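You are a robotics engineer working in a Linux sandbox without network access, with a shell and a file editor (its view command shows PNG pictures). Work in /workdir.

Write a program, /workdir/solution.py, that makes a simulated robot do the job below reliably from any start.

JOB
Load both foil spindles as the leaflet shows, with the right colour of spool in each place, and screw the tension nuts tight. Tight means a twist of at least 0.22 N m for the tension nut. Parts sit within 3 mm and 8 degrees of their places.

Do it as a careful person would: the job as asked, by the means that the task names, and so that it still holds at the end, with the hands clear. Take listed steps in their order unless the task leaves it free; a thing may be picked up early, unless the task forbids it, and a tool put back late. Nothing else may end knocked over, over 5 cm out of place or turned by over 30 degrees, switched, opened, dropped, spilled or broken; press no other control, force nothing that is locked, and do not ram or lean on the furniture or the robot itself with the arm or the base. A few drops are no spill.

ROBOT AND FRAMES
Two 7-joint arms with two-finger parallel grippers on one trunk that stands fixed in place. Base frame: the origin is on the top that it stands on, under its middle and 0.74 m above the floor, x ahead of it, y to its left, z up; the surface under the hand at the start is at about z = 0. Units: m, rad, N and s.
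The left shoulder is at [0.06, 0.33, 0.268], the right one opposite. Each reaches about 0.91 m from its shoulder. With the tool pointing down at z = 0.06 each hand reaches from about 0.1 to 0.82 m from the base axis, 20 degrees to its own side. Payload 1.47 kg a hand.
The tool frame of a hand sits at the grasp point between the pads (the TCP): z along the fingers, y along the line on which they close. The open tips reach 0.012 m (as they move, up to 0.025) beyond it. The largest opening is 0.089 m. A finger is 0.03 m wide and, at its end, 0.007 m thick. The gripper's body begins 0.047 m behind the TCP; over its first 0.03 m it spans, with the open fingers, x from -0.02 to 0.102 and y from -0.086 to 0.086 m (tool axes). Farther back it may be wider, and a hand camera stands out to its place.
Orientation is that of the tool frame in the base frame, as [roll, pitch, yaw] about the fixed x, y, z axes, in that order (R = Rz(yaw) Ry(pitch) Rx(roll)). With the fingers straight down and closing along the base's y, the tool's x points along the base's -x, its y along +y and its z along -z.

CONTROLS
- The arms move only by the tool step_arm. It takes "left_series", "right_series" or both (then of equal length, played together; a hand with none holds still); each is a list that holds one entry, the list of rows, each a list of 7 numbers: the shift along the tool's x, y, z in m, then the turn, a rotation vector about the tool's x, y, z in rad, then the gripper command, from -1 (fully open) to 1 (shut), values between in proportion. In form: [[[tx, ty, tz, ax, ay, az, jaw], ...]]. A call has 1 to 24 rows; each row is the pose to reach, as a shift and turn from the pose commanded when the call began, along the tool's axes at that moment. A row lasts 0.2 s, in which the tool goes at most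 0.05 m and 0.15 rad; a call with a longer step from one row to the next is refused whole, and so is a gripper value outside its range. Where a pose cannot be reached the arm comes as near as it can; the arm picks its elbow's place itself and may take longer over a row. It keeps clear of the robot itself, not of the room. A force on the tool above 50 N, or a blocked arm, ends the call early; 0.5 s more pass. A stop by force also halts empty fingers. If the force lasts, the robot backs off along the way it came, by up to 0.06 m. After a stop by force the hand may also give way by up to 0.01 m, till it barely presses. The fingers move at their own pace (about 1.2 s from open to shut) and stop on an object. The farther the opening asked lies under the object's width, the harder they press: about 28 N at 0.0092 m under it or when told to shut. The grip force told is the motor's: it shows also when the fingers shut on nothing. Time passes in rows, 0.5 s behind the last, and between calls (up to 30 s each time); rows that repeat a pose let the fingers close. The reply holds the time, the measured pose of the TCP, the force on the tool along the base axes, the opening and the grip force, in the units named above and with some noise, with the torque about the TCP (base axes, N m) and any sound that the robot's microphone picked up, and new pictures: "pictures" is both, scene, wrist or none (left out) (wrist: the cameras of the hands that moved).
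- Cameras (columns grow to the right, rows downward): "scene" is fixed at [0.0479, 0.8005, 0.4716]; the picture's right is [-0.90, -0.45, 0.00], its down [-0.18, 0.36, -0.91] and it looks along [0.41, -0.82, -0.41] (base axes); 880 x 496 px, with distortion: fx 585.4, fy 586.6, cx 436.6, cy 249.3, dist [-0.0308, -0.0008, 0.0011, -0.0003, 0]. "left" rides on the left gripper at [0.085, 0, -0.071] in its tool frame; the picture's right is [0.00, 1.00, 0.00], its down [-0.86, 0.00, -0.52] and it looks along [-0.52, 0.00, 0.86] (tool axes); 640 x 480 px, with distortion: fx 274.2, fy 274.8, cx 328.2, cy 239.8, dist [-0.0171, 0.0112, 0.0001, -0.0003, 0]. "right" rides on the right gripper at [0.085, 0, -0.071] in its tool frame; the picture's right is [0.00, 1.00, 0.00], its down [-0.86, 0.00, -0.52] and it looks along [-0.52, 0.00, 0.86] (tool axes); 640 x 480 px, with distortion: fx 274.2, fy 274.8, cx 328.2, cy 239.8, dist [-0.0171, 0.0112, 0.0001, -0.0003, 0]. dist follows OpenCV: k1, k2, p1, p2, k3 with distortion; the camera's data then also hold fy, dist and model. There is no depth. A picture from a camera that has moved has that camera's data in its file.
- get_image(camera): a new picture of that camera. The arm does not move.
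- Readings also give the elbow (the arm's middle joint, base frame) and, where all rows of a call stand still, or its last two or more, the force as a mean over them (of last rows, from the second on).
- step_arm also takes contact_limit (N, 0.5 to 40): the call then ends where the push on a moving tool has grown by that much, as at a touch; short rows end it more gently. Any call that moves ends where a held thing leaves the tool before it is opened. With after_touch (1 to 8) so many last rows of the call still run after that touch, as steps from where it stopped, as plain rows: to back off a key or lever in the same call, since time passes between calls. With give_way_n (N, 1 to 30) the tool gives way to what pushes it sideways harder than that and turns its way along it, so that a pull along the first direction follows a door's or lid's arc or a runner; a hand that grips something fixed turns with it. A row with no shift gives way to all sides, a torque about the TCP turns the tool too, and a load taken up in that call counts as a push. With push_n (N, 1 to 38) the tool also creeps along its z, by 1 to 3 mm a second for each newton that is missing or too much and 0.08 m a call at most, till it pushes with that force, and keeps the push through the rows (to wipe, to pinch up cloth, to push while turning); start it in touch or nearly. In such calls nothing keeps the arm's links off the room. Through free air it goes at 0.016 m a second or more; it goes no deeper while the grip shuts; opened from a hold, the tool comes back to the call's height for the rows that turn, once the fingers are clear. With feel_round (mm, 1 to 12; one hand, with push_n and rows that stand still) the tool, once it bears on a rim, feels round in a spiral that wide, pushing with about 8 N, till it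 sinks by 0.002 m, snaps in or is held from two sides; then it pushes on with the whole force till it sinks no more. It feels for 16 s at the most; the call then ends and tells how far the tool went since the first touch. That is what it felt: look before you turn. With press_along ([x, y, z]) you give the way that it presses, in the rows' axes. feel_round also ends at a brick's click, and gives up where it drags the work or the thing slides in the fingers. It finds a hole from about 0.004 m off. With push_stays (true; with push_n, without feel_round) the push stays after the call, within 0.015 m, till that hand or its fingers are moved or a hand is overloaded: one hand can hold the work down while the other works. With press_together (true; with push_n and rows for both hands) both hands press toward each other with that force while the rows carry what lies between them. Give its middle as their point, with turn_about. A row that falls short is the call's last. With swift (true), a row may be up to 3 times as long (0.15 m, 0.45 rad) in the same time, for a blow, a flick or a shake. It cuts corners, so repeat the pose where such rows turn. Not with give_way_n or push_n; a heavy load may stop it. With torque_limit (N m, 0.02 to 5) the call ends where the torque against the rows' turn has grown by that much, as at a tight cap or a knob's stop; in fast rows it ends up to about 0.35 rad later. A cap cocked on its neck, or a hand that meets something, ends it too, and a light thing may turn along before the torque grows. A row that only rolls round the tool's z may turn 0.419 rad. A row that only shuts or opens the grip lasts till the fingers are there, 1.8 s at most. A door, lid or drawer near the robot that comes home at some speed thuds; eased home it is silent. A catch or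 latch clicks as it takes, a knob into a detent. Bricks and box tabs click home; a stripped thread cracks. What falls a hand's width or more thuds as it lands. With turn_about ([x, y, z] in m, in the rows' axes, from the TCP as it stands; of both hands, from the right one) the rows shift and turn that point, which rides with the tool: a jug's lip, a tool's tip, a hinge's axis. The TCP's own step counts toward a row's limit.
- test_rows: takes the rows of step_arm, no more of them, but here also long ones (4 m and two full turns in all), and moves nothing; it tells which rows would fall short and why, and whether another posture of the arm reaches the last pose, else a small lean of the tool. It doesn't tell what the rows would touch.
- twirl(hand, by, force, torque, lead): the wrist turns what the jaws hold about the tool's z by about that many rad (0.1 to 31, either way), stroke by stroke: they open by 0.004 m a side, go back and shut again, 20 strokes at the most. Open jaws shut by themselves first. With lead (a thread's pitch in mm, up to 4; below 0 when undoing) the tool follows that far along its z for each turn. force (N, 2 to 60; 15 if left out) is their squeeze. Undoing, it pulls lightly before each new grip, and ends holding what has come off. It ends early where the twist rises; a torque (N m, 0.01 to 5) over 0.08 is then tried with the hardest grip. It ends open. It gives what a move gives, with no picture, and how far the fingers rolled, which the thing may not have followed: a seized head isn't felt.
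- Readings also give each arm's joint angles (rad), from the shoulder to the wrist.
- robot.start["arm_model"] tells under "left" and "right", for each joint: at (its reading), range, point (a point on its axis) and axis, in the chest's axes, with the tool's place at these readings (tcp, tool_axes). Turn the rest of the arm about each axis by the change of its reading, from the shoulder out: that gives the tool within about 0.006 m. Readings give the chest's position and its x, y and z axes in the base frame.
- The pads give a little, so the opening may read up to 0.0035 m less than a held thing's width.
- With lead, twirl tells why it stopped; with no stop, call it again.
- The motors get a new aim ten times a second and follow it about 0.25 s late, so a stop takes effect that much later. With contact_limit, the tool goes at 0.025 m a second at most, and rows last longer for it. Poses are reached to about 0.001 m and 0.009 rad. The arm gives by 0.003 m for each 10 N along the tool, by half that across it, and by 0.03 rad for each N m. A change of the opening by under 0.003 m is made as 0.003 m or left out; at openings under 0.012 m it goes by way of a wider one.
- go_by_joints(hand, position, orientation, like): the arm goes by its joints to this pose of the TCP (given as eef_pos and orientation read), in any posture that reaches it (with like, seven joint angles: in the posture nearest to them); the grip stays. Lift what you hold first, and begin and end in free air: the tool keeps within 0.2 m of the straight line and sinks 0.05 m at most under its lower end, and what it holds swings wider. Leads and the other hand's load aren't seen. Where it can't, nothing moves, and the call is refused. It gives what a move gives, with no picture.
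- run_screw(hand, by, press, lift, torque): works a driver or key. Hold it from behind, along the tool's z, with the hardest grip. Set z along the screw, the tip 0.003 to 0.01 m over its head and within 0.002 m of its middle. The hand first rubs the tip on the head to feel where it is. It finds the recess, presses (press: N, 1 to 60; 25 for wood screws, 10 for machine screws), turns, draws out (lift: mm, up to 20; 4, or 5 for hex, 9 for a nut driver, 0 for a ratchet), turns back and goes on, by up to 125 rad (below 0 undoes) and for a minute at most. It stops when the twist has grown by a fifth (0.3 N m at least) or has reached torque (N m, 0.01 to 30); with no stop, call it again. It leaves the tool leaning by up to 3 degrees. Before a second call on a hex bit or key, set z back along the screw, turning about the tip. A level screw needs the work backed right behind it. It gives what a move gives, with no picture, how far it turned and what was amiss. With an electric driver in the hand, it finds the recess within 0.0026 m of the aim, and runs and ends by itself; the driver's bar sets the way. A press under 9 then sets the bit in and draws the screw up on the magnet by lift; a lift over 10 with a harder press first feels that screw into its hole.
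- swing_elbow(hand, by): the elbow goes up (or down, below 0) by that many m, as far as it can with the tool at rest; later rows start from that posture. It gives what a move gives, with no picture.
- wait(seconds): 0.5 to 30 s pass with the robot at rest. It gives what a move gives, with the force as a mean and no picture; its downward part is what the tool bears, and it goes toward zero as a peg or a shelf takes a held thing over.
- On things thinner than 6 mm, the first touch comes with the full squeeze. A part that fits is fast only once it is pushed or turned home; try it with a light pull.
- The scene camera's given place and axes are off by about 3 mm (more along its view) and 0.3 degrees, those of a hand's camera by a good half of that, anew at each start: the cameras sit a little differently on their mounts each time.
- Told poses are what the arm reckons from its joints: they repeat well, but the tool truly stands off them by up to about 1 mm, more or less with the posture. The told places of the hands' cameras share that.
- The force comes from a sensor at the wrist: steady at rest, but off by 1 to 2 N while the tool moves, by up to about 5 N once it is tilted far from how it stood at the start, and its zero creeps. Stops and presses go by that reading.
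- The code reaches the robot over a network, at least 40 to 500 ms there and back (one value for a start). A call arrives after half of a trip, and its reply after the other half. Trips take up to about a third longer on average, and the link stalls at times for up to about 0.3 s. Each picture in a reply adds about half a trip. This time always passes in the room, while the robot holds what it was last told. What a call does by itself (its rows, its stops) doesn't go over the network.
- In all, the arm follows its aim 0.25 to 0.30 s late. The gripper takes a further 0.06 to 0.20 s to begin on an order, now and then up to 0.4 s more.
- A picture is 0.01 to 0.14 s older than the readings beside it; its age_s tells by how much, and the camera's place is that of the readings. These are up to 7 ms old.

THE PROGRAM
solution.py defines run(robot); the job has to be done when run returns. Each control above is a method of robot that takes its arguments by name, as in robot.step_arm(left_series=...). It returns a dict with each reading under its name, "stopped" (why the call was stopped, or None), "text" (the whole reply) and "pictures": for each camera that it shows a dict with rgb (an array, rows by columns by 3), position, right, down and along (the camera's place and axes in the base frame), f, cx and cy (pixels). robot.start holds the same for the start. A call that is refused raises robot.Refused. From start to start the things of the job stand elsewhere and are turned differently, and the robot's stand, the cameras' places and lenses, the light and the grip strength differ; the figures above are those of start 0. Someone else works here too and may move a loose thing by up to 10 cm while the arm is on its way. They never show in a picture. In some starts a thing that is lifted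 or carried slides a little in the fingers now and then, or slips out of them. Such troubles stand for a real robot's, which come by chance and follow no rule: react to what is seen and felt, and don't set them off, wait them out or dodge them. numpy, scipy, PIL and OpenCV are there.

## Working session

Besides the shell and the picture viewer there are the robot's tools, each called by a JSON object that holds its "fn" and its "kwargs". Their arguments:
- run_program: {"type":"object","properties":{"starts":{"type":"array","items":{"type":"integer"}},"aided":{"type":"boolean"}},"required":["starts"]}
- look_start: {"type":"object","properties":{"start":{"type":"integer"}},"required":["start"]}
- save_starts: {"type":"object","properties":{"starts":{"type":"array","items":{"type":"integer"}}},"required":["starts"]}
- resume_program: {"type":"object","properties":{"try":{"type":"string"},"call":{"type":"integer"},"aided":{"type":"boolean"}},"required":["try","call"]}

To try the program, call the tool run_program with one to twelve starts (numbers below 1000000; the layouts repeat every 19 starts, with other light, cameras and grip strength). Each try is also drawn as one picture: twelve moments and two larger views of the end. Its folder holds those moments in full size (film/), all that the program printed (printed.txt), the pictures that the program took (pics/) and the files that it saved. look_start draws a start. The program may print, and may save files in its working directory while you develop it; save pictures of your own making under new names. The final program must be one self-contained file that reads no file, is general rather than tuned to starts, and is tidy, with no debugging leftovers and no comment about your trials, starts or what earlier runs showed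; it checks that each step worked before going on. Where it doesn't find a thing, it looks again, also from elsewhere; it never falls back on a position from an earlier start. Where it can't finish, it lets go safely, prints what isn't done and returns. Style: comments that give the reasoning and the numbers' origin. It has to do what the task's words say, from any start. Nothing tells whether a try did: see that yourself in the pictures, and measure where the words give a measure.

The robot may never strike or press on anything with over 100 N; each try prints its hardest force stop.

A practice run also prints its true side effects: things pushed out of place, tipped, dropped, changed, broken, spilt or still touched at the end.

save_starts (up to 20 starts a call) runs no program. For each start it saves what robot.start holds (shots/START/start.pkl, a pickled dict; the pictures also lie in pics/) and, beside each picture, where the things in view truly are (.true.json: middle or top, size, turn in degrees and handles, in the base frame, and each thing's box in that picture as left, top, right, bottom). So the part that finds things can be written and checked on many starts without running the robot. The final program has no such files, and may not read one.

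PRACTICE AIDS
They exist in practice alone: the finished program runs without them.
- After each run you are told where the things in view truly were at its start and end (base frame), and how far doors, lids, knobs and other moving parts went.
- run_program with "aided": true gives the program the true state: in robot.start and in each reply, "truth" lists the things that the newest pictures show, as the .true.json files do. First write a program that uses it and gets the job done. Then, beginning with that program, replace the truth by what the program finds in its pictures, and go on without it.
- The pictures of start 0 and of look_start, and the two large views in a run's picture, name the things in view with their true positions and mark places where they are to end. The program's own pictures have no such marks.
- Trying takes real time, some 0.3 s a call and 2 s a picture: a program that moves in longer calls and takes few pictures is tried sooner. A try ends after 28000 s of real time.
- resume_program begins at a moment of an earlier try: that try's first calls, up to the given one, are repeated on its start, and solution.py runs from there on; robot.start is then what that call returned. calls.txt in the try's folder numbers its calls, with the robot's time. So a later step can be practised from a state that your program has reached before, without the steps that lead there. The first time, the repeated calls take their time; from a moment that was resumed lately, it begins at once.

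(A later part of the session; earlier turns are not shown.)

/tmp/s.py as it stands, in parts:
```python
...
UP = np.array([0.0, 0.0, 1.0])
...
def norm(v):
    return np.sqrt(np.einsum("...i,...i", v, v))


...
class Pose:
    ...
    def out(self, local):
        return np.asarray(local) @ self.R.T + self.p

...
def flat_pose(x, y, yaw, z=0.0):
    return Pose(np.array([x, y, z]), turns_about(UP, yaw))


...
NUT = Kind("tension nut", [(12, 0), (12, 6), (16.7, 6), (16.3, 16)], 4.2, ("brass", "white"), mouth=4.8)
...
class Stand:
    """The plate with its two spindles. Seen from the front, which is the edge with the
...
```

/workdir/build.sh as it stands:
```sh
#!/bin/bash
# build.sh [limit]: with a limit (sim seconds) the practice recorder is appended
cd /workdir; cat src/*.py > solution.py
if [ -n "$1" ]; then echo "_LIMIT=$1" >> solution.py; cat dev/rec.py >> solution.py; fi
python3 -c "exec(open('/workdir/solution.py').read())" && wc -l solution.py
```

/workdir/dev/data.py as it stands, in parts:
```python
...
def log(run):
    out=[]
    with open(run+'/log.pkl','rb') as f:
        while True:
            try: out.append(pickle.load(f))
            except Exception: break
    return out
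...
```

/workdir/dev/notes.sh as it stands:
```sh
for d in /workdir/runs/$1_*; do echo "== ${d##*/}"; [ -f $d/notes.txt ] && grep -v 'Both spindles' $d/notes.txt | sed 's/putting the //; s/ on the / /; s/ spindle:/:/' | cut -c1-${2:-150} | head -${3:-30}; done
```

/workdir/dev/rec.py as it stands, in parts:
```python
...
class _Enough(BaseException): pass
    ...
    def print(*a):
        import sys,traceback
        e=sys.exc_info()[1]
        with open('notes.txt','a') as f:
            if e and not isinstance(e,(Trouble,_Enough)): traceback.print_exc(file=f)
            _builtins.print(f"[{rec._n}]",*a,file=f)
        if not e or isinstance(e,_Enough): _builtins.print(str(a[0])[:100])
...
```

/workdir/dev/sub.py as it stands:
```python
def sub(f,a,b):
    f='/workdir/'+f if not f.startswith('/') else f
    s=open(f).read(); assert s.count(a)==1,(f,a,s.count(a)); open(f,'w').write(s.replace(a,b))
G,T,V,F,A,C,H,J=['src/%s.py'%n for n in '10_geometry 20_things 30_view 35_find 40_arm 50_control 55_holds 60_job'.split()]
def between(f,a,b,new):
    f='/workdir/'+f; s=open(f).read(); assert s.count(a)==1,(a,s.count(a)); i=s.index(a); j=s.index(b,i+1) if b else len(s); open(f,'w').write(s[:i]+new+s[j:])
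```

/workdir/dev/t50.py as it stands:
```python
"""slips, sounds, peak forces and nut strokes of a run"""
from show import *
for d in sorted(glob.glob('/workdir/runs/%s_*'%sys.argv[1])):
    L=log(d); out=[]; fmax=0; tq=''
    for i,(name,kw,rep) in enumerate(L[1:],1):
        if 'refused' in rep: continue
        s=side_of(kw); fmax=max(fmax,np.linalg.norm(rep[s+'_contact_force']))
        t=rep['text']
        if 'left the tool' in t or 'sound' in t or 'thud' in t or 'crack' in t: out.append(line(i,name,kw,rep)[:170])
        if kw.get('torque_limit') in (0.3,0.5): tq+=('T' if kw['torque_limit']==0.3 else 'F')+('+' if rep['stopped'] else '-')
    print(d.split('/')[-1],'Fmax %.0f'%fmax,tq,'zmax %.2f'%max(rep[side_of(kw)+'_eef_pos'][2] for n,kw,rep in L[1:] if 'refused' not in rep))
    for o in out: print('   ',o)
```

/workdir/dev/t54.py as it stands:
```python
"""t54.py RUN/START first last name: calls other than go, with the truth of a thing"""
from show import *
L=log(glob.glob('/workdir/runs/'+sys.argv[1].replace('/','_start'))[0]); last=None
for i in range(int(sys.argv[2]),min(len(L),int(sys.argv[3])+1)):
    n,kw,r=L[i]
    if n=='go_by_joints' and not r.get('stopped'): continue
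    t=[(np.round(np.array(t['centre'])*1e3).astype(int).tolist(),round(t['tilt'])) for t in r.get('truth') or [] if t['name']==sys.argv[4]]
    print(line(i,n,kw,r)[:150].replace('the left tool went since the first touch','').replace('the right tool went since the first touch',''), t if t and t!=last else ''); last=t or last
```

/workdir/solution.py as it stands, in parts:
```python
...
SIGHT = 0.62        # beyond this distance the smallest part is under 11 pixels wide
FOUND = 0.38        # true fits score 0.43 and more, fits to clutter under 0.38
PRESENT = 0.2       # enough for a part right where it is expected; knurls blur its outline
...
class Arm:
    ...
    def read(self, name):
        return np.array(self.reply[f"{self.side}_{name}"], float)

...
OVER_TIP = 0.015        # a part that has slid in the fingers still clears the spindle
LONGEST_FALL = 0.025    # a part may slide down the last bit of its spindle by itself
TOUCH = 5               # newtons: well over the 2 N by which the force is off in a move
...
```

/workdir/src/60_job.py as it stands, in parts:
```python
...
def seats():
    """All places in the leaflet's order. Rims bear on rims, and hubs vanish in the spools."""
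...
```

{"fn": "run_program", "kwargs": {"starts": [156,152,153,155,159,162,166,169], "aided": true}}

```text
start 156: the program ran to its end; ended at 1024 s after 473 calls; force stops 0; side effects: none; picture: runs/023_start156/film.png
truly, at the start (base frame, m): 
truly, at the end (base frame, m): spindle stand middle [0.195, -0.092, 0.085], turned 58.0 degrees; wide foil spool middle [0.162, -0.144, 0.061], turned 157.0 degrees; narrow foil spool middle [0.161, -0.145, 0.111], turned -18.0 degrees; end cone middle [0.161, -0.145, 0.125], turned 3.0 degrees; tension spring middle [0.228, -0.039, 0.146], turned -25.0 degrees; end cone middle [0.228, -0.039, 0.125], turned -171.0 degrees; narrow foil spool middle [0.227, -0.039, 0.051], turned -69.0 degrees; wide foil spool middle [0.228, -0.039, 0.101], turned -176.0 degrees; tension spring middle [0.161, -0.144, 0.146], turned 15.0 degrees; tension nut middle [0.162, -0.144, 0.164], turned -57.0 degrees; tension nut middle [0.227, -0.039, 0.164], turned 32.0 degrees







Both spindles are loaded and tight.

start 152: the program ran to its end; ended at 1008 s after 460 calls; force stops 0; side effects: none; picture: runs/023_start152/film.png
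truly, at the start (base frame, m): 
truly, at the end (base frame, m): spindle stand middle [0.443, -0.124, 0.085], turned -81.0 degrees; brake disc middle [0.433, -0.062, 0.021], turned -2.0 degrees; end cone middle [0.452, -0.185, 0.037], turned -149.0 degrees; wide foil spool middle [0.433, -0.062, 0.061], turned -131.0 degrees; double cone middle [0.452, -0.185, 0.071], turned -162.0 degrees; narrow foil spool middle [0.434, -0.063, 0.111], turned -138.0 degrees; end cone middle [0.434, -0.063, 0.125], turned -89.0 degrees; tension spring middle [0.453, -0.185, 0.146], turned -106.0 degrees; brake disc middle [0.452, -0.185, 0.021], turned 167.0 degrees; end cone middle [0.433, -0.062, 0.037], turned -60.0 degrees; narrow foil spool middle [0.453, -0.185, 0.051], turned -31.0 degrees; double cone middle [0.433, -0.063, 0.091], turned -47.0 degrees; wide foil spool middle [0.452, -0.185, 0.101], turned 38.0 degrees; end cone middle [0.452, -0.185, 0.125], turned -105.0 degrees; tension spring middle [0.433, -0.062, 0.146], turned -131.0 degrees; tension nut middle [0.433, -0.062, 0.164], turned -149.0 degrees





Both spindles are loaded and tight.

start 153: the program ran to its end; ended at 1239 s after 555 calls; force stops 0; side effects: none; picture: runs/023_start153/film.png
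truly, at the start (base frame, m): spindle stand middle [0.219, 0.065, 0.085], turned -158.0 degrees; end cone middle [-0.02, 0.211, 0.011], turned 89.0 degrees; wide foil spool middle [0.263, -0.205, 0.025], turned 15.0 degrees; double cone middle [0.319, 0.402, 0.017], turned 122.0 degrees; narrow foil spool middle [0.231, 0.342, 0.015], turned 119.0 degrees; end cone middle [0.209, 0.266, 0.011], turned -97.0 degrees; tension spring middle [0.316, 0.33, 0.01], turned 169.0 degrees; brake disc middle [0.424, -0.017, 0.005], turned 24.0 degrees; end cone middle [0.172, -0.123, 0.011], turned -82.0 degrees; narrow foil spool middle [0.361, -0.25, 0.015], turned -59.0 degrees; double cone middle [0.022, -0.12, 0.017], turned -119.0 degrees; wide foil spool middle [0.28, 0.218, 0.025], turned -172.0 degrees; end cone middle [0.039, -0.233, 0.011], turned -84.0 degrees; tension spring middle [0.253, -0.106, 0.01], turned 0.0 degrees; tension nut middle [0.199, 0.2, 0.008], turned 179.0 degrees; tension nut middle [0.184, -0.239, 0.008], turned -24.0 degrees
truly, at the end (base frame, m): spindle stand middle [0.219, 0.065, 0.085], turned -158.0 degrees; brake disc middle [0.162, 0.041, 0.021], turned -43.0 degrees; end cone middle [0.277, 0.087, 0.125], turned -123.0 degrees; wide foil spool middle [0.277, 0.088, 0.061], turned 0.0 degrees; double cone middle [0.277, 0.088, 0.091], turned 140.0 degrees; narrow foil spool middle [0.277, 0.088, 0.111], turned 117.0 degrees; end cone middle [0.161, 0.041, 0.037], turned 135.0 degrees; tension spring middle [0.162, 0.042, 0.146], turned 109.0 degrees; brake disc middle [0.277, 0.088, 0.021], turned 122.0 degrees; end cone middle [0.276, 0.088, 0.037], turned -93.0 degrees; narrow foil spool middle [0.161, 0.042, 0.051], turned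 -164.0 degrees; double cone middle [0.161, 0.042, 0.071], turned -24.0 degrees; wide foil spool middle [0.162, 0.042, 0.101], turned 128.0 degrees; end cone middle [0.161, 0.042, 0.125], turned -117.0 degrees; tension spring middle [0.277, 0.088, 0.146], turned 14.0 degrees; tension nut middle [0.276, 0.088, 0.164], turned 121.0 degrees




Both spindles are loaded and tight.

start 155: the program ran to its end; ended at 998 s after 469 calls; force stops 0; side effects: none; picture: runs/023_start155/film.png
truly, at the start (base frame, m): spindle stand middle [0.167, -0.144, 0.085], turned 8.0 degrees; brake disc middle [0.426, -0.142, 0.005], turned -164.0 degrees; end cone middle [0.144, -0.028, 0.011], turned -146.0 degrees; wide foil spool middle [0.507, -0.286, 0.025], turned -103.0 degrees; double cone middle [0.122, 0.094, 0.017], turned -81.0 degrees; narrow foil spool middle [0.304, 0.197, 0.015], turned 174.0 degrees; end cone middle [0.212, 0.214, 0.011], turned -114.0 degrees; tension spring middle [0.478, -0.077, 0.01], turned 52.0 degrees; brake disc middle [0.335, -0.495, 0.005], turned 18.0 degrees; end cone middle [0.276, -0.323, 0.011], turned -10.0 degrees; narrow foil spool middle [0.376, -0.39, 0.015], turned -41.0 degrees; double cone middle [0.414, -0.271, 0.017], turned 119.0 degrees; wide foil spool middle [0.328, 0.102, 0.025], turned -176.0 degrees; tension spring middle [0.518, -0.154, 0.01], turned 169.0 degrees; tension nut middle [0.285, 0.299, 0.008], turned 40.0 degrees; tension nut middle [0.255, -0.454, 0.008], turned -98.0 degrees
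truly, at the end (base frame, m): spindle stand middle [0.167, -0.144, 0.085], turned 8.0 degrees; wide foil spool middle [0.105, -0.152, 0.061], turned -117.0 degrees; narrow foil spool middle [0.105, -0.152, 0.111], turned 162.0 degrees; end cone middle [0.229, -0.135, 0.125], turned -99.0 degrees; tension spring middle [0.105, -0.152, 0.146], turned 146.0 degrees; narrow foil spool middle [0.229, -0.135, 0.051], turned 3.0 degrees; wide foil spool middle [0.229, -0.135, 0.101], turned 154.0 degrees; end cone middle [0.106, -0.151, 0.125], turned -42.0 degrees; tension spring middle [0.229, -0.136, 0.146], turned -135.0 degrees; tension nut middle [0.228, -0.135, 0.164], turned -135.0 degrees; tension nut middle [0.105, -0.152, 0.164], turned -9.0 degrees



Both spindles are loaded and tight.

start 159: the program ran to its end; ended at 974 s after 476 calls; force stops 0; side effects: none; picture: runs/023_start159/film.png
truly, at the start (base frame, m): 
truly, at the end (base frame, m): spindle stand middle [0.526, -0.143, 0.085], turned 71.0 degrees; brake disc middle [0.505, -0.202, 0.021], turned -41.0 degrees; end cone middle [0.547, -0.085, 0.037], turned -25.0 degrees; wide foil spool middle [0.506, -0.202, 0.061], turned 98.0 degrees; double cone middle [0.547, -0.085, 0.071], turned -28.0 degrees; narrow foil spool middle [0.506, -0.203, 0.111], turned -74.0 degrees; end cone middle [0.547, -0.085, 0.125], turned -146.0 degrees; tension spring middle [0.506, -0.203, 0.146], turned -150.0 degrees; brake disc middle [0.546, -0.085, 0.021], turned 59.0 degrees; end cone middle [0.505, -0.202, 0.037], turned -94.0 degrees; narrow foil spool middle [0.547, -0.085, 0.051], turned 154.0 degrees; double cone middle [0.506, -0.203, 0.091], turned 125.0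 degrees; wide foil spool middle [0.547, -0.086, 0.101], turned 13.0 degrees; end cone middle [0.506, -0.202, 0.125], turned -111.0 degrees; tension spring middle [0.546, -0.085, 0.146], turned 62.0 degrees; tension nut middle [0.506, -0.202, 0.164], turned -104.0 degrees





Both spindles are loaded and tight.

start 162: the program ran to its end; ended at 1283 s after 509 calls; force stops 0; side effects: none; picture: runs/023_start162/film.png
truly, at the start (base frame, m): spindle stand middle [0.231, -0.129, 0.085], turned -138.0 degrees; brake disc middle [0.137, -0.078, 0.005], turned -1.0 degrees; end cone middle [0.17, 0.036, 0.011], turned 161.0 degrees; wide foil spool middle [0.25, -0.403, 0.025], turned -38.0 degrees; double cone middle [0.218, 0.163, 0.017], turned -76.0 degrees; narrow foil spool middle [0.393, 0.137, 0.015], turned -121.0 degrees; end cone middle [0.353, 0.206, 0.011], turned -160.0 degrees; tension spring middle [0.101, 0.134, 0.01], turned 129.0 degrees; end cone middle [0.062, 0.084, 0.011], turned 139.0 degrees; narrow foil spool middle [0.037, -0.196, 0.015], turned 81.0 degrees; double cone middle [-0.135, -0.344, 0.017], turned -56.0 degrees; wide foil spool middle [0.323, 0.081, 0.025], turned 67.0 degrees; tension spring middle [-0.134, -0.015, 0.01], turned -112.0 degrees; tension nut middle [0.489, 0.232, 0.008], turned 21.0 degrees; tension nut middle [-0.082, -0.288, 0.008], turned -149.0 degrees; spindle leaflet middle [0.61, 0.011, 0.133], turned -134.0 degrees
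truly, at the end (base frame, m): spindle stand middle [0.231, -0.129, 0.085], turned -138.0 degrees; brake disc middle [0.185, -0.171, 0.021], turned -78.0 degrees; end cone middle [0.277, -0.087, 0.037], turned -170.0 degrees; wide foil spool middle [0.277, -0.087, 0.061], turned -70.0 degrees; double cone middle [0.186, -0.171, 0.071], turned -29.0 degrees; narrow foil spool middle [0.277, -0.087, 0.111], turned -76.0 degrees; end cone middle [0.277, -0.087, 0.125], turned 140.0 degrees; tension spring middle [0.277, -0.088, 0.146], turned -77.0 degrees; brake disc middle [0.277, -0.087, 0.021], turned 136.0 degrees; end cone middle [0.186, -0.171, 0.037], turned -162.0 degrees; narrow foil spool middle [0.186, -0.171, 0.051], turned 109.0 degrees; double cone middle [0.277, -0.087, 0.091], turned -162.0 degrees; wide foil spool middle [0.186, -0.171, 0.101], turned 67.0 degrees; end cone middle [0.186, -0.17, 0.125], turned 139.0 degrees; tension spring middle [0.186, -0.171, 0.146], turned 145.0 degrees; tension nut middle [0.185, -0.171, 0.164], turned -93.0 degrees







Both spindles are loaded and tight.

start 166: the program ran to its end; ended at 865 s after 396 calls; force stops 0; side effects: none; picture: runs/023_start166/film.png
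truly, at the start (base frame, m): 
truly, at the end (base frame, m): spindle stand middle [0.456, 0.03, 0.085], turned 177.0 degrees; brake disc middle [0.518, 0.027, 0.021], turned -165.0 degrees; end cone middle [0.394, 0.032, 0.037], turned 170.0 degrees; wide foil spool middle [0.518, 0.027, 0.061], turned -106.0 degrees; double cone middle [0.394, 0.033, 0.071], turned -31.0 degrees; narrow foil spool middle [0.518, 0.028, 0.111], turned -49.0 degrees; end cone middle [0.395, 0.032, 0.125], turned -90.0 degrees; tension spring middle [0.519, 0.027, 0.146], turned 89.0 degrees; brake disc middle [0.394, 0.033, 0.021], turned 114.0 degrees; end cone middle [0.518, 0.027, 0.037], turned -88.0 degrees; narrow foil spool middle [0.394, 0.033, 0.051], turned -165.0 degrees; double cone middle [0.518, 0.027, 0.091], turned -90.0 degrees; wide foil spool middle [0.394, 0.033, 0.101], turned -17.0 degrees; end cone middle [0.519, 0.027, 0.125], turned -79.0 degrees; tension spring middle [0.395, 0.032, 0.146], turned 74.0 degrees; tension nut middle [0.394, 0.033, 0.164], turned 101.0 degrees




Both spindles are loaded and tight.

start 169: the program ran to its end; ended at 1303 s after 510 calls; force stops 0; side effects: spindle nut1 on the floor; picture: runs/023_start169/film.png
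truly, at the start (base frame, m): spindle stand middle [0.198, -0.172, 0.085], turned 0.0 degrees; brake disc middle [0.243, -0.022, 0.005], turned 104.0 degrees; end cone middle [0.214, 0.072, 0.011], turned 96.0 degrees; wide foil spool middle [0.391, -0.217, 0.025], turned -136.0 degrees; double cone middle [0.169, 0.252, 0.017], turned -166.0 degrees; narrow foil spool middle [0.374, 0.285, 0.015], turned 2.0 degrees; end cone middle [0.292, 0.275, 0.011], turned -81.0 degrees; tension spring middle [0.419, -0.002, 0.01], turned -164.0 degrees; brake disc middle [0.345, -0.042, 0.005], turned -7.0 degrees; end cone middle [0.487, -0.343, 0.011], turned -114.0 degrees; narrow foil spool middle [0.378, -0.317, 0.015], turned -60.0 degrees; double cone middle [0.339, -0.454, 0.017], turned 68.0 degrees; wide foil spool middle [0.3, 0.078, 0.025], turned -64.0 degrees; end cone middle [0.255, -0.376, 0.011], turned -67.0 degrees; tension spring middle [0.358, -0.392, 0.01], turned -109.0 degrees; tension nut middle [0.38, 0.185, 0.008], turned -13.0 degrees
truly, at the end (base frame, m): spindle stand middle [0.198, -0.172, 0.085], turned 0.0 degrees; brake disc middle [0.136, -0.171, 0.021], turned -180.0 degrees; wide foil spool middle [0.136, -0.172, 0.061], turned 179.0 degrees; narrow foil spool middle [0.136, -0.171, 0.111], turned 107.0 degrees; end cone middle [0.261, -0.173, 0.125], turned -23.0 degrees; tension spring middle [0.137, -0.172, 0.146], turned -105.0 degrees; narrow foil spool middle [0.26, -0.173, 0.051], turned -14.0 degrees; double cone middle [0.136, -0.172, 0.091], turned 98.0 degrees; wide foil spool middle [0.26, -0.173, 0.101], turned -79.0 degrees; end cone middle [0.136, -0.171, 0.125], turned -3.0 degrees; tension spring middle [0.26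, -0.172, 0.146], turned -57.0 degrees; tension nut middle [0.136, -0.172, 0.164], turned -128.0 degrees




Not done: putting the tension nut on the right spindle; tightening the tension nut on the right spin
```

```bash
cd /workdir; bash dev/notes.sh 023 100 60 | grep -v "is not in the fingers" | sed 's/INJECT //; s/tension //g'
```

```text
== 023_start152
[49]  drop brake disc 1.2 True
[153]  drop double cone 1.0 True
[207]  drop red spool 1.2 True
[285]  drop spring 1.0 True
[333]  drop nut 1.0 True
[403] nut right: the nut needs another grip
== 023_start153
[82]  drop end cone 0.8 True
[182] end cone left: the end cone is no longer between the fingers
[188] end cone left: the end cone is no longer between the fingers
[201] end cone left: the end cone needs another grip
[239] end cone right: the end cone needs another grip
[251]  stand early
[253] end cone right: the stand was not to be seen where it had been
[300]  drop double cone 0.8 True
[456]  drop nut 0.6 False
== 023_start155
[42]  drop brake disc 1.0 True
[174]  drop double cone 1.2 True
[297]  drop nut 0.8 True
[387] nut right: the nut needs another grip
[412] nut right: the nut needs another grip
[419] nut right: the nut is no longer between the fingers
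== 023_start156
[19]  drop brake disc 0.6 False
[85]  drop end cone 1.2 True
[103] end cone right: the end cone needs another grip
[141]  drop blue spool 1.2 True
[170]  drop double cone 1.2 True
[227]  drop silver spool 1.2 True
[239] silver spool right: the silver spool is not as it was seen before
[304]  drop spring 1.0 True
[353]  drop nut 1.0 True
[421] nut right: the nut needs another grip
== 023_start159
[18]  drop brake disc 0.6 False
[145]  drop double cone 0.6 False
[188] double cone right: the double cone needs another grip
[191] double cone right: the double cone is not as it was seen before
[238]  stand early
[246] silver spool right: the stand was not to be seen where it had been
[303]  drop spring 1.2 True
[350] nut left: the nut is not as it was seen before
[358]  drop nut 1.0 True
[380] nut left: the nut needs another grip
[428] nut right: the nut is not as it was seen before
== 023_start162
[56] brake disc left: the brake disc is not to be seen in its place
[67]  drop brake disc 0.8 True
[139]  drop gold spool 0.6 False
[208]  drop double cone 0.6 True
[271]  drop end cone 0.6 True
[289]  stand early
[291] end cone left: the stand was not to be seen where it had been
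[330]  drop spring 0.6 False
[385]  drop nut 1.0 True
[459] nut right: the nut needs another grip
== 023_start166
[75]  drop end cone 0.6 False
[127]  stand early
[129] blue spool right: the stand was not to be seen where it had been
[148]  drop double cone 0.8 True
[289]  drop nut 1.2 True
== 023_start169
[30]  drop brake disc 1.2 True
[144]  drop double cone 0.6 False
[182] double cone right: the double cone needs another grip
[246]  drop end cone 1.0 True
[312]  drop nut 0.6 False
[378] nut right: no way to take the nut
[386] nut right: the nut is not as it was seen before
[391] nut right: the nut is not as it was seen before
[391] nut right: no free way for the right arm
[402] nut right: the nut is not as it was seen before
[416] nut right: the nut is not as it was seen before
[420] nut right: no way to take the nut
[425] nut right: the nut is not as it was seen before
[433] nut right: the nut is no longer between the fingers
[439] nut right: the nut is not as it was seen before
[442] nut right: the nut is not as it was seen before
[446] nut right: the nut is not as it was seen before
[457] nut right: no way to take the nut
[463] nut right: the nut is not as it was seen before
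[467] nut right: no way to take the nut
[472] nut right: the nut is not as it was seen before
[497] nut right: no way to take the nut
[497] nut right: no way to take the nut
[506] nut right: the nut is not as it was seen before
[506] nut right: no way to take the nut
[510] Not done: nut right spindle; tightening the nut on the right spindle
```

```bash
cd /workdir/dev && cat > t60.py <<'EOF'
"""strict end check from the logged truth"""
from show import *
NAME={'gold spool':'wide foil spool','silver spool':'wide foil spool','red spool':'narrow foil spool','blue spool':'narrow foil spool'}
for tag in sys.argv[1:]:
  for d in sorted(glob.glob('/workdir/runs/%s_*'%tag)):
    L=log(d); last={}; stand=None
    for n,kw,r in L:
        T=r.get('truth') or []
        stand=next((t for t in T if t['name']=='spindle stand'),stand)
        if not stand: continue
        S=flat_pose(*stand['centre'][:2],np.radians(stand['yaw']))
        for i,s in enumerate(seats()):
            P=S.out(Stand.FEET[s.spindle])+UP*(0.164 if s.kind is NUT else s.height)
            for t in T:
                if t['name']==NAME.get(s.kind.name,s.kind.name) and norm(t['centre']-P)<0.012:
                    e=abs(t['tilt']-np.degrees(s.tilt)); e=min(e,180-e) if s.kind.two_way else e
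                    last[i]=(norm(t['centre']-P)*1e3,e)
    a=np.array(list(last.values())); print(d.split('/')[-1],len(last),'max off %.1f mm, %d deg'%tuple(a.max(0)),end=' | ')
  print()
EOF
python3 t60.py 018 019 022 023; python3 t50.py 022 | grep -v '^  '; python3 t50.py 023 | grep -v '^  '
```

```text
018_start102 15 max off 1.4 mm, 0 deg | 018_start105 16 max off 1.2 mm, 0 deg | 018_start109 15 max off 1.5 mm, 0 deg | 018_start112 15 max off 1.4 mm, 0 deg | 018_start95 15 max off 1.7 mm, 0 deg | 018_start96 16 max off 1.3 mm, 0 deg | 018_start98 15 max off 1.5 mm, 0 deg | 018_start99 15 max off 1.3 mm, 0 deg | 
019_start116 16 max off 7.0 mm, 0 deg | 019_start119 15 max off 1.0 mm, 0 deg | 019_start120 15 max off 1.3 mm, 0 deg | 019_start122 15 max off 1.3 mm, 0 deg | 019_start123 16 max off 1.3 mm, 0 deg | 019_start125 15 max off 1.3 mm, 0 deg | 019_start126 15 max off 1.4 mm, 0 deg | 019_start127 15 max off 1.0 mm, 0 deg | 019_start129 15 max off 1.2 mm, 0 deg | 019_start130 15 max off 1.0 mm, 0 deg | 019_start132 15 max off 1.9 mm, 0 deg | 
022_start135 15 max off 0.9 mm, 0 deg | 022_start139 15 max off 1.3 mm, 0 deg | 022_start145 16 max off 1.8 mm, 0 deg | 022_start146 15 max off 1.0 mm, 0 deg | 022_start149 15 max off 1.0 mm, 0 deg | 022_start151 15 max off 1.0 mm, 0 deg | 022_start156 15 max off 1.3 mm, 0 deg | 022_start161 15 max off 0.9 mm, 0 deg | 
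023_start152 15 max off 0.8 mm, 0 deg | 023_start153 16 max off 1.3 mm, 0 deg | 023_start155 16 max off 1.7 mm, 0 deg | 023_start156 15 max off 1.3 mm, 0 deg | 023_start159 15 max off 1.8 mm, 0 deg | 023_start162 16 max off 1.2 mm, 0 deg | 023_start166 16 max off 1.5 mm, 0 deg | 023_start169 15 max off 1.4 mm, 0 deg | 
022_start135 Fmax 12 T+F+T+F+ zmax 0.73
022_start139 Fmax 4 T+F-T+F- zmax 0.57
022_start145 Fmax 7 T+F+T+F+ zmax 0.80
022_start146 Fmax 4 T+F+T+F+ zmax 1.02
022_start149 Fmax 5 T+F+T+F+ zmax 0.84
022_start151 Fmax 6 T+F+T+F+ zmax 0.55
022_start156 Fmax 5 T+F+ zmax 0.67
022_start161 Fmax 4 T+F+T+F+ zmax 0.70
023_start152 Fmax 3 T+F-T+F+ zmax 0.83
023_start153 Fmax 7 T+F+T+F+ zmax 1.09
023_start155 Fmax 7 T+F+T+F+ zmax 1.10
023_start156 Fmax 6 T+F+T+F+ zmax 0.80
023_start159 Fmax 5 T+F+T+F+ zmax 0.79
023_start162 Fmax 5 T+F-T+F+ zmax 1.12
023_start166 Fmax 4 T+F+T+F+ zmax 0.65
023_start169 Fmax 7 T+F- zmax 0.89
```

```bash
cd /workdir/dev && cat > t61.py <<'EOF'
from show import *
for tag in sys.argv[1:]:
  for d in sorted(glob.glob('/workdir/runs/%s_*'%tag)):
    L=log(d); o=''; tot=0
    for n,kw,r in L:
        if kw.get('torque_limit')==0.15:
            rows=(kw.get('left_series') or kw['right_series'])[0]
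            if r['stopped']:
                k=int(r['stopped'].split('row ')[1].split()[0]); tot+=rows[k-1][5]; o+=' %.1fS'%(tot/2/np.pi); tot=0
            else: tot+=rows[-1][5]
        if kw.get('torque_limit')==0.3 and tot: o+=' %.1f-'%(tot/2/np.pi); tot=0
    print(d.split('start')[-1],o,end=' | ')
  print()
EOF
python3 t61.py 018 019 022 023; python3 t54.py 019/116 240 339 "tension nut" | grep '\[(' | cut -c1-20,50-170 | tail -4; head -c 600 ../runs/019_start116/calls.txt; tail -8 ../runs/019_start116/calls.txt | cut -c1-200
```

```text
102  6.2S 6.2S | 105  6.2S 6.3S | 109  6.2S 6.2S | 112  6.2S 6.3S | 95  6.2S 6.2S | 96  6.2S 6.2S | 98  6.2S 6.3S | 99  6.2S 6.3S | 
116  6.3S 6.2S | 119  6.2S 6.2S | 120  6.2S 6.3S | 122  6.2S 6.2S | 123  6.2S 6.3S | 125  6.2S 6.2S | 126  6.1S 6.2S | 127  6.2S 6.2S | 129  6.2S 6.2S | 130  6.3S 6.2S | 132  6.1S 6.2S | 
135  6.3S 6.2S | 139  6.2S 6.2S | 145  6.2S 6.2S | 146  6.3S 6.2S | 149  6.3S 6.3S | 151  6.2S 6.2S | 156  6.3S | 161  6.2S 6.3S | 
152  6.2S 6.1S | 153  6.2S 6.2S | 155  6.3S 6.2S | 156  6.2S 6.2S | 159  6.2S 6.3S | 162  6.2S 6.2S | 166  6.2S 6.2S | 169  6.2S | 
316 662s stT l [447..5 0.1]  [([448, -97, 168], 0)]
318 671s stT l [448.0.2 0.1]  [([448, -97, 167], 0)]
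320 681s stT l [447.0.2 0.1]  [([448, -97, 166], 0)]
322 690s stT l [448..2 0.2]  [([448, -97, 164], 0)]
1 5.4 s go_by_joints
2 7.4 s go_by_joints
3 9.5 s go_by_joints
4 10.4 s step_arm
5 12.7 s go_by_joints
6 13.7 s step_arm
7 16.6 s go_by_joints
8 18.1 s go_by_joints
9 19.1 s step_arm
10 23.3 s go_by_joints
11 25.4 s go_by_joints
12 27.5 s go_by_joints
13 28.4 s step_arm
14 32.4 s go_by_joints
15 35.2 s go_by_joints
16 37.4 s go_by_joints
17 39.3 s go_by_joints
18 40.6 s go_by_joints
19 41.5 s step_arm
20 43.6 s step_arm
21 47.0 s step_arm
22 48.6 s step_arm
23 50.0 s step_arm
24 52.3 s go_by_joints
25 54.4 s go_by_joints
26 55.6 s go_by_joints
27 56.5 s step_arm
28 58.0 s step_arm
29 59.0 s st332 715.5 s step_arm
333 716.7 s step_arm
334 718.0 s step_arm
335 719.0 s step_arm
336 721.5 s go_by_joints
337 723.9 s go_by_joints
338 726.6 s go_by_joints
339 728.0 s go_by_joints
```

```bash
cd /workdir/dev && python3 - <<'EOF'
from sub import *
sub(F,"FOUND = 0.38        # true fits score 0.43 and more, fits to clutter under 0.38","FOUND = 0.38        # a fit's score: about twice what a search finds anywhere (see Match)")
sub(J,"and turned nearer" if False else '''LONGEST_FALL = 0.025    # a part may slide down the last bit of its spindle by itself''','''LONGEST_FALL = 0.025    # a part may slide down the last bit of its spindle by itself''')
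EOF
cd ..; ./build.sh; grep -n "#" solution.py | grep -v "# ---" | grep -i "trial\|start\b\|starts\|earlier\|run \|runs\|debug\|seen in\|practice\|TODO"; grep -n "open(\|pickle\|truth\|print(" solution.py
python3 - <<'EOF'
import ast,re,collections
src=open('/workdir/solution.py').read(); t=ast.parse(src)
names=[n.name for n in ast.walk(t) if isinstance(n,(ast.FunctionDef,ast.ClassDef))]+[x.id for n in ast.walk(t) if isinstance(n,ast.Assign) for tg in n.targets for x in ast.walk(tg) if isinstance(x,ast.Name) and x.id.isupper()]
print('unused:',[n for n in set(names) if len(re.findall(r'\b'+n+r'\b',src))<2])
for f in ast.walk(t):
    if isinstance(f,ast.FunctionDef):
        st={x.id for x in ast.walk(f) if isinstance(x,ast.Name) and isinstance(x.ctx,ast.Store)}|{a.arg for a in f.args.args}; ld={x.id for x in ast.walk(f) if isinstance(x,ast.Name) and isinstance(x.ctx,ast.Load)}
        u=st-ld-{'_','self','cls'}
        if u: print(f.name,u)
EOF
tail -5 solution.py; python3 -c "
import random; random.seed(5); L=list(range(19)); random.shuffle(L); print([19*random.randrange(100,50000)+l for l in L], L)"
```

```text
1928 solution.py
1332:NUT_START = 0.171       # the height of a nut's middle when it is set on its stud
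1906:                print(f"{name}: {trouble}")
1924:        print("Not done: " + "; ".join(step[0] for step in steps) if steps else "Both spindles are loaded and tight.")
unused: ['__str__', '__matmul__']
locate {'count'}
edges {'eye'}
edges {'eye'}
        print("Not done: " + "; ".join(step[0] for step in steps) if steps else "Both spindles are loaded and tight.")


def run(robot):
    Job(robot).run()
[716551, 312369, 18227, 912347, 271771, 510129, 349922, 228609, 486820, 200636, 91476, 174689, 771336, 770742, 555801, 159657, 166570, 4115, 8520] [4, 9, 6, 5, 14, 17, 18, 1, 2, 15, 10, 3, 12, 7, 13, 0, 16, 11, 8]
```

```bash
cd /workdir && ls && wc -l solution.py && grep -n "count" src/35_find.py | head -20
```

```text
build.sh
dev
pics
runs
shots
solution.py
src
start0
1928 solution.py
15:        self.bare, self.seen = np.zeros((2, *self.cells.shape[:2]), int)    # counts of pictures
23:        # Specks, and the thin fringe where a wall takes on the table's colour, don't count.
26:        count, labels, stats, _ = cv2.connectedComponentsWithStats(np.uint8(self.bare > 0.4 * self.seen))
27:        if count < 2:
65:    count, labels, stats, _ = cv2.connectedComponentsWithStats(
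174:            self.set_stand(Match(self.stand))   # any later sight of it counts more than this
215:        What was known of it no longer counts, since somebody may have moved it."""
219:        # Seen along the bore, only faint edges tell which way up it is, so here they all count.
```

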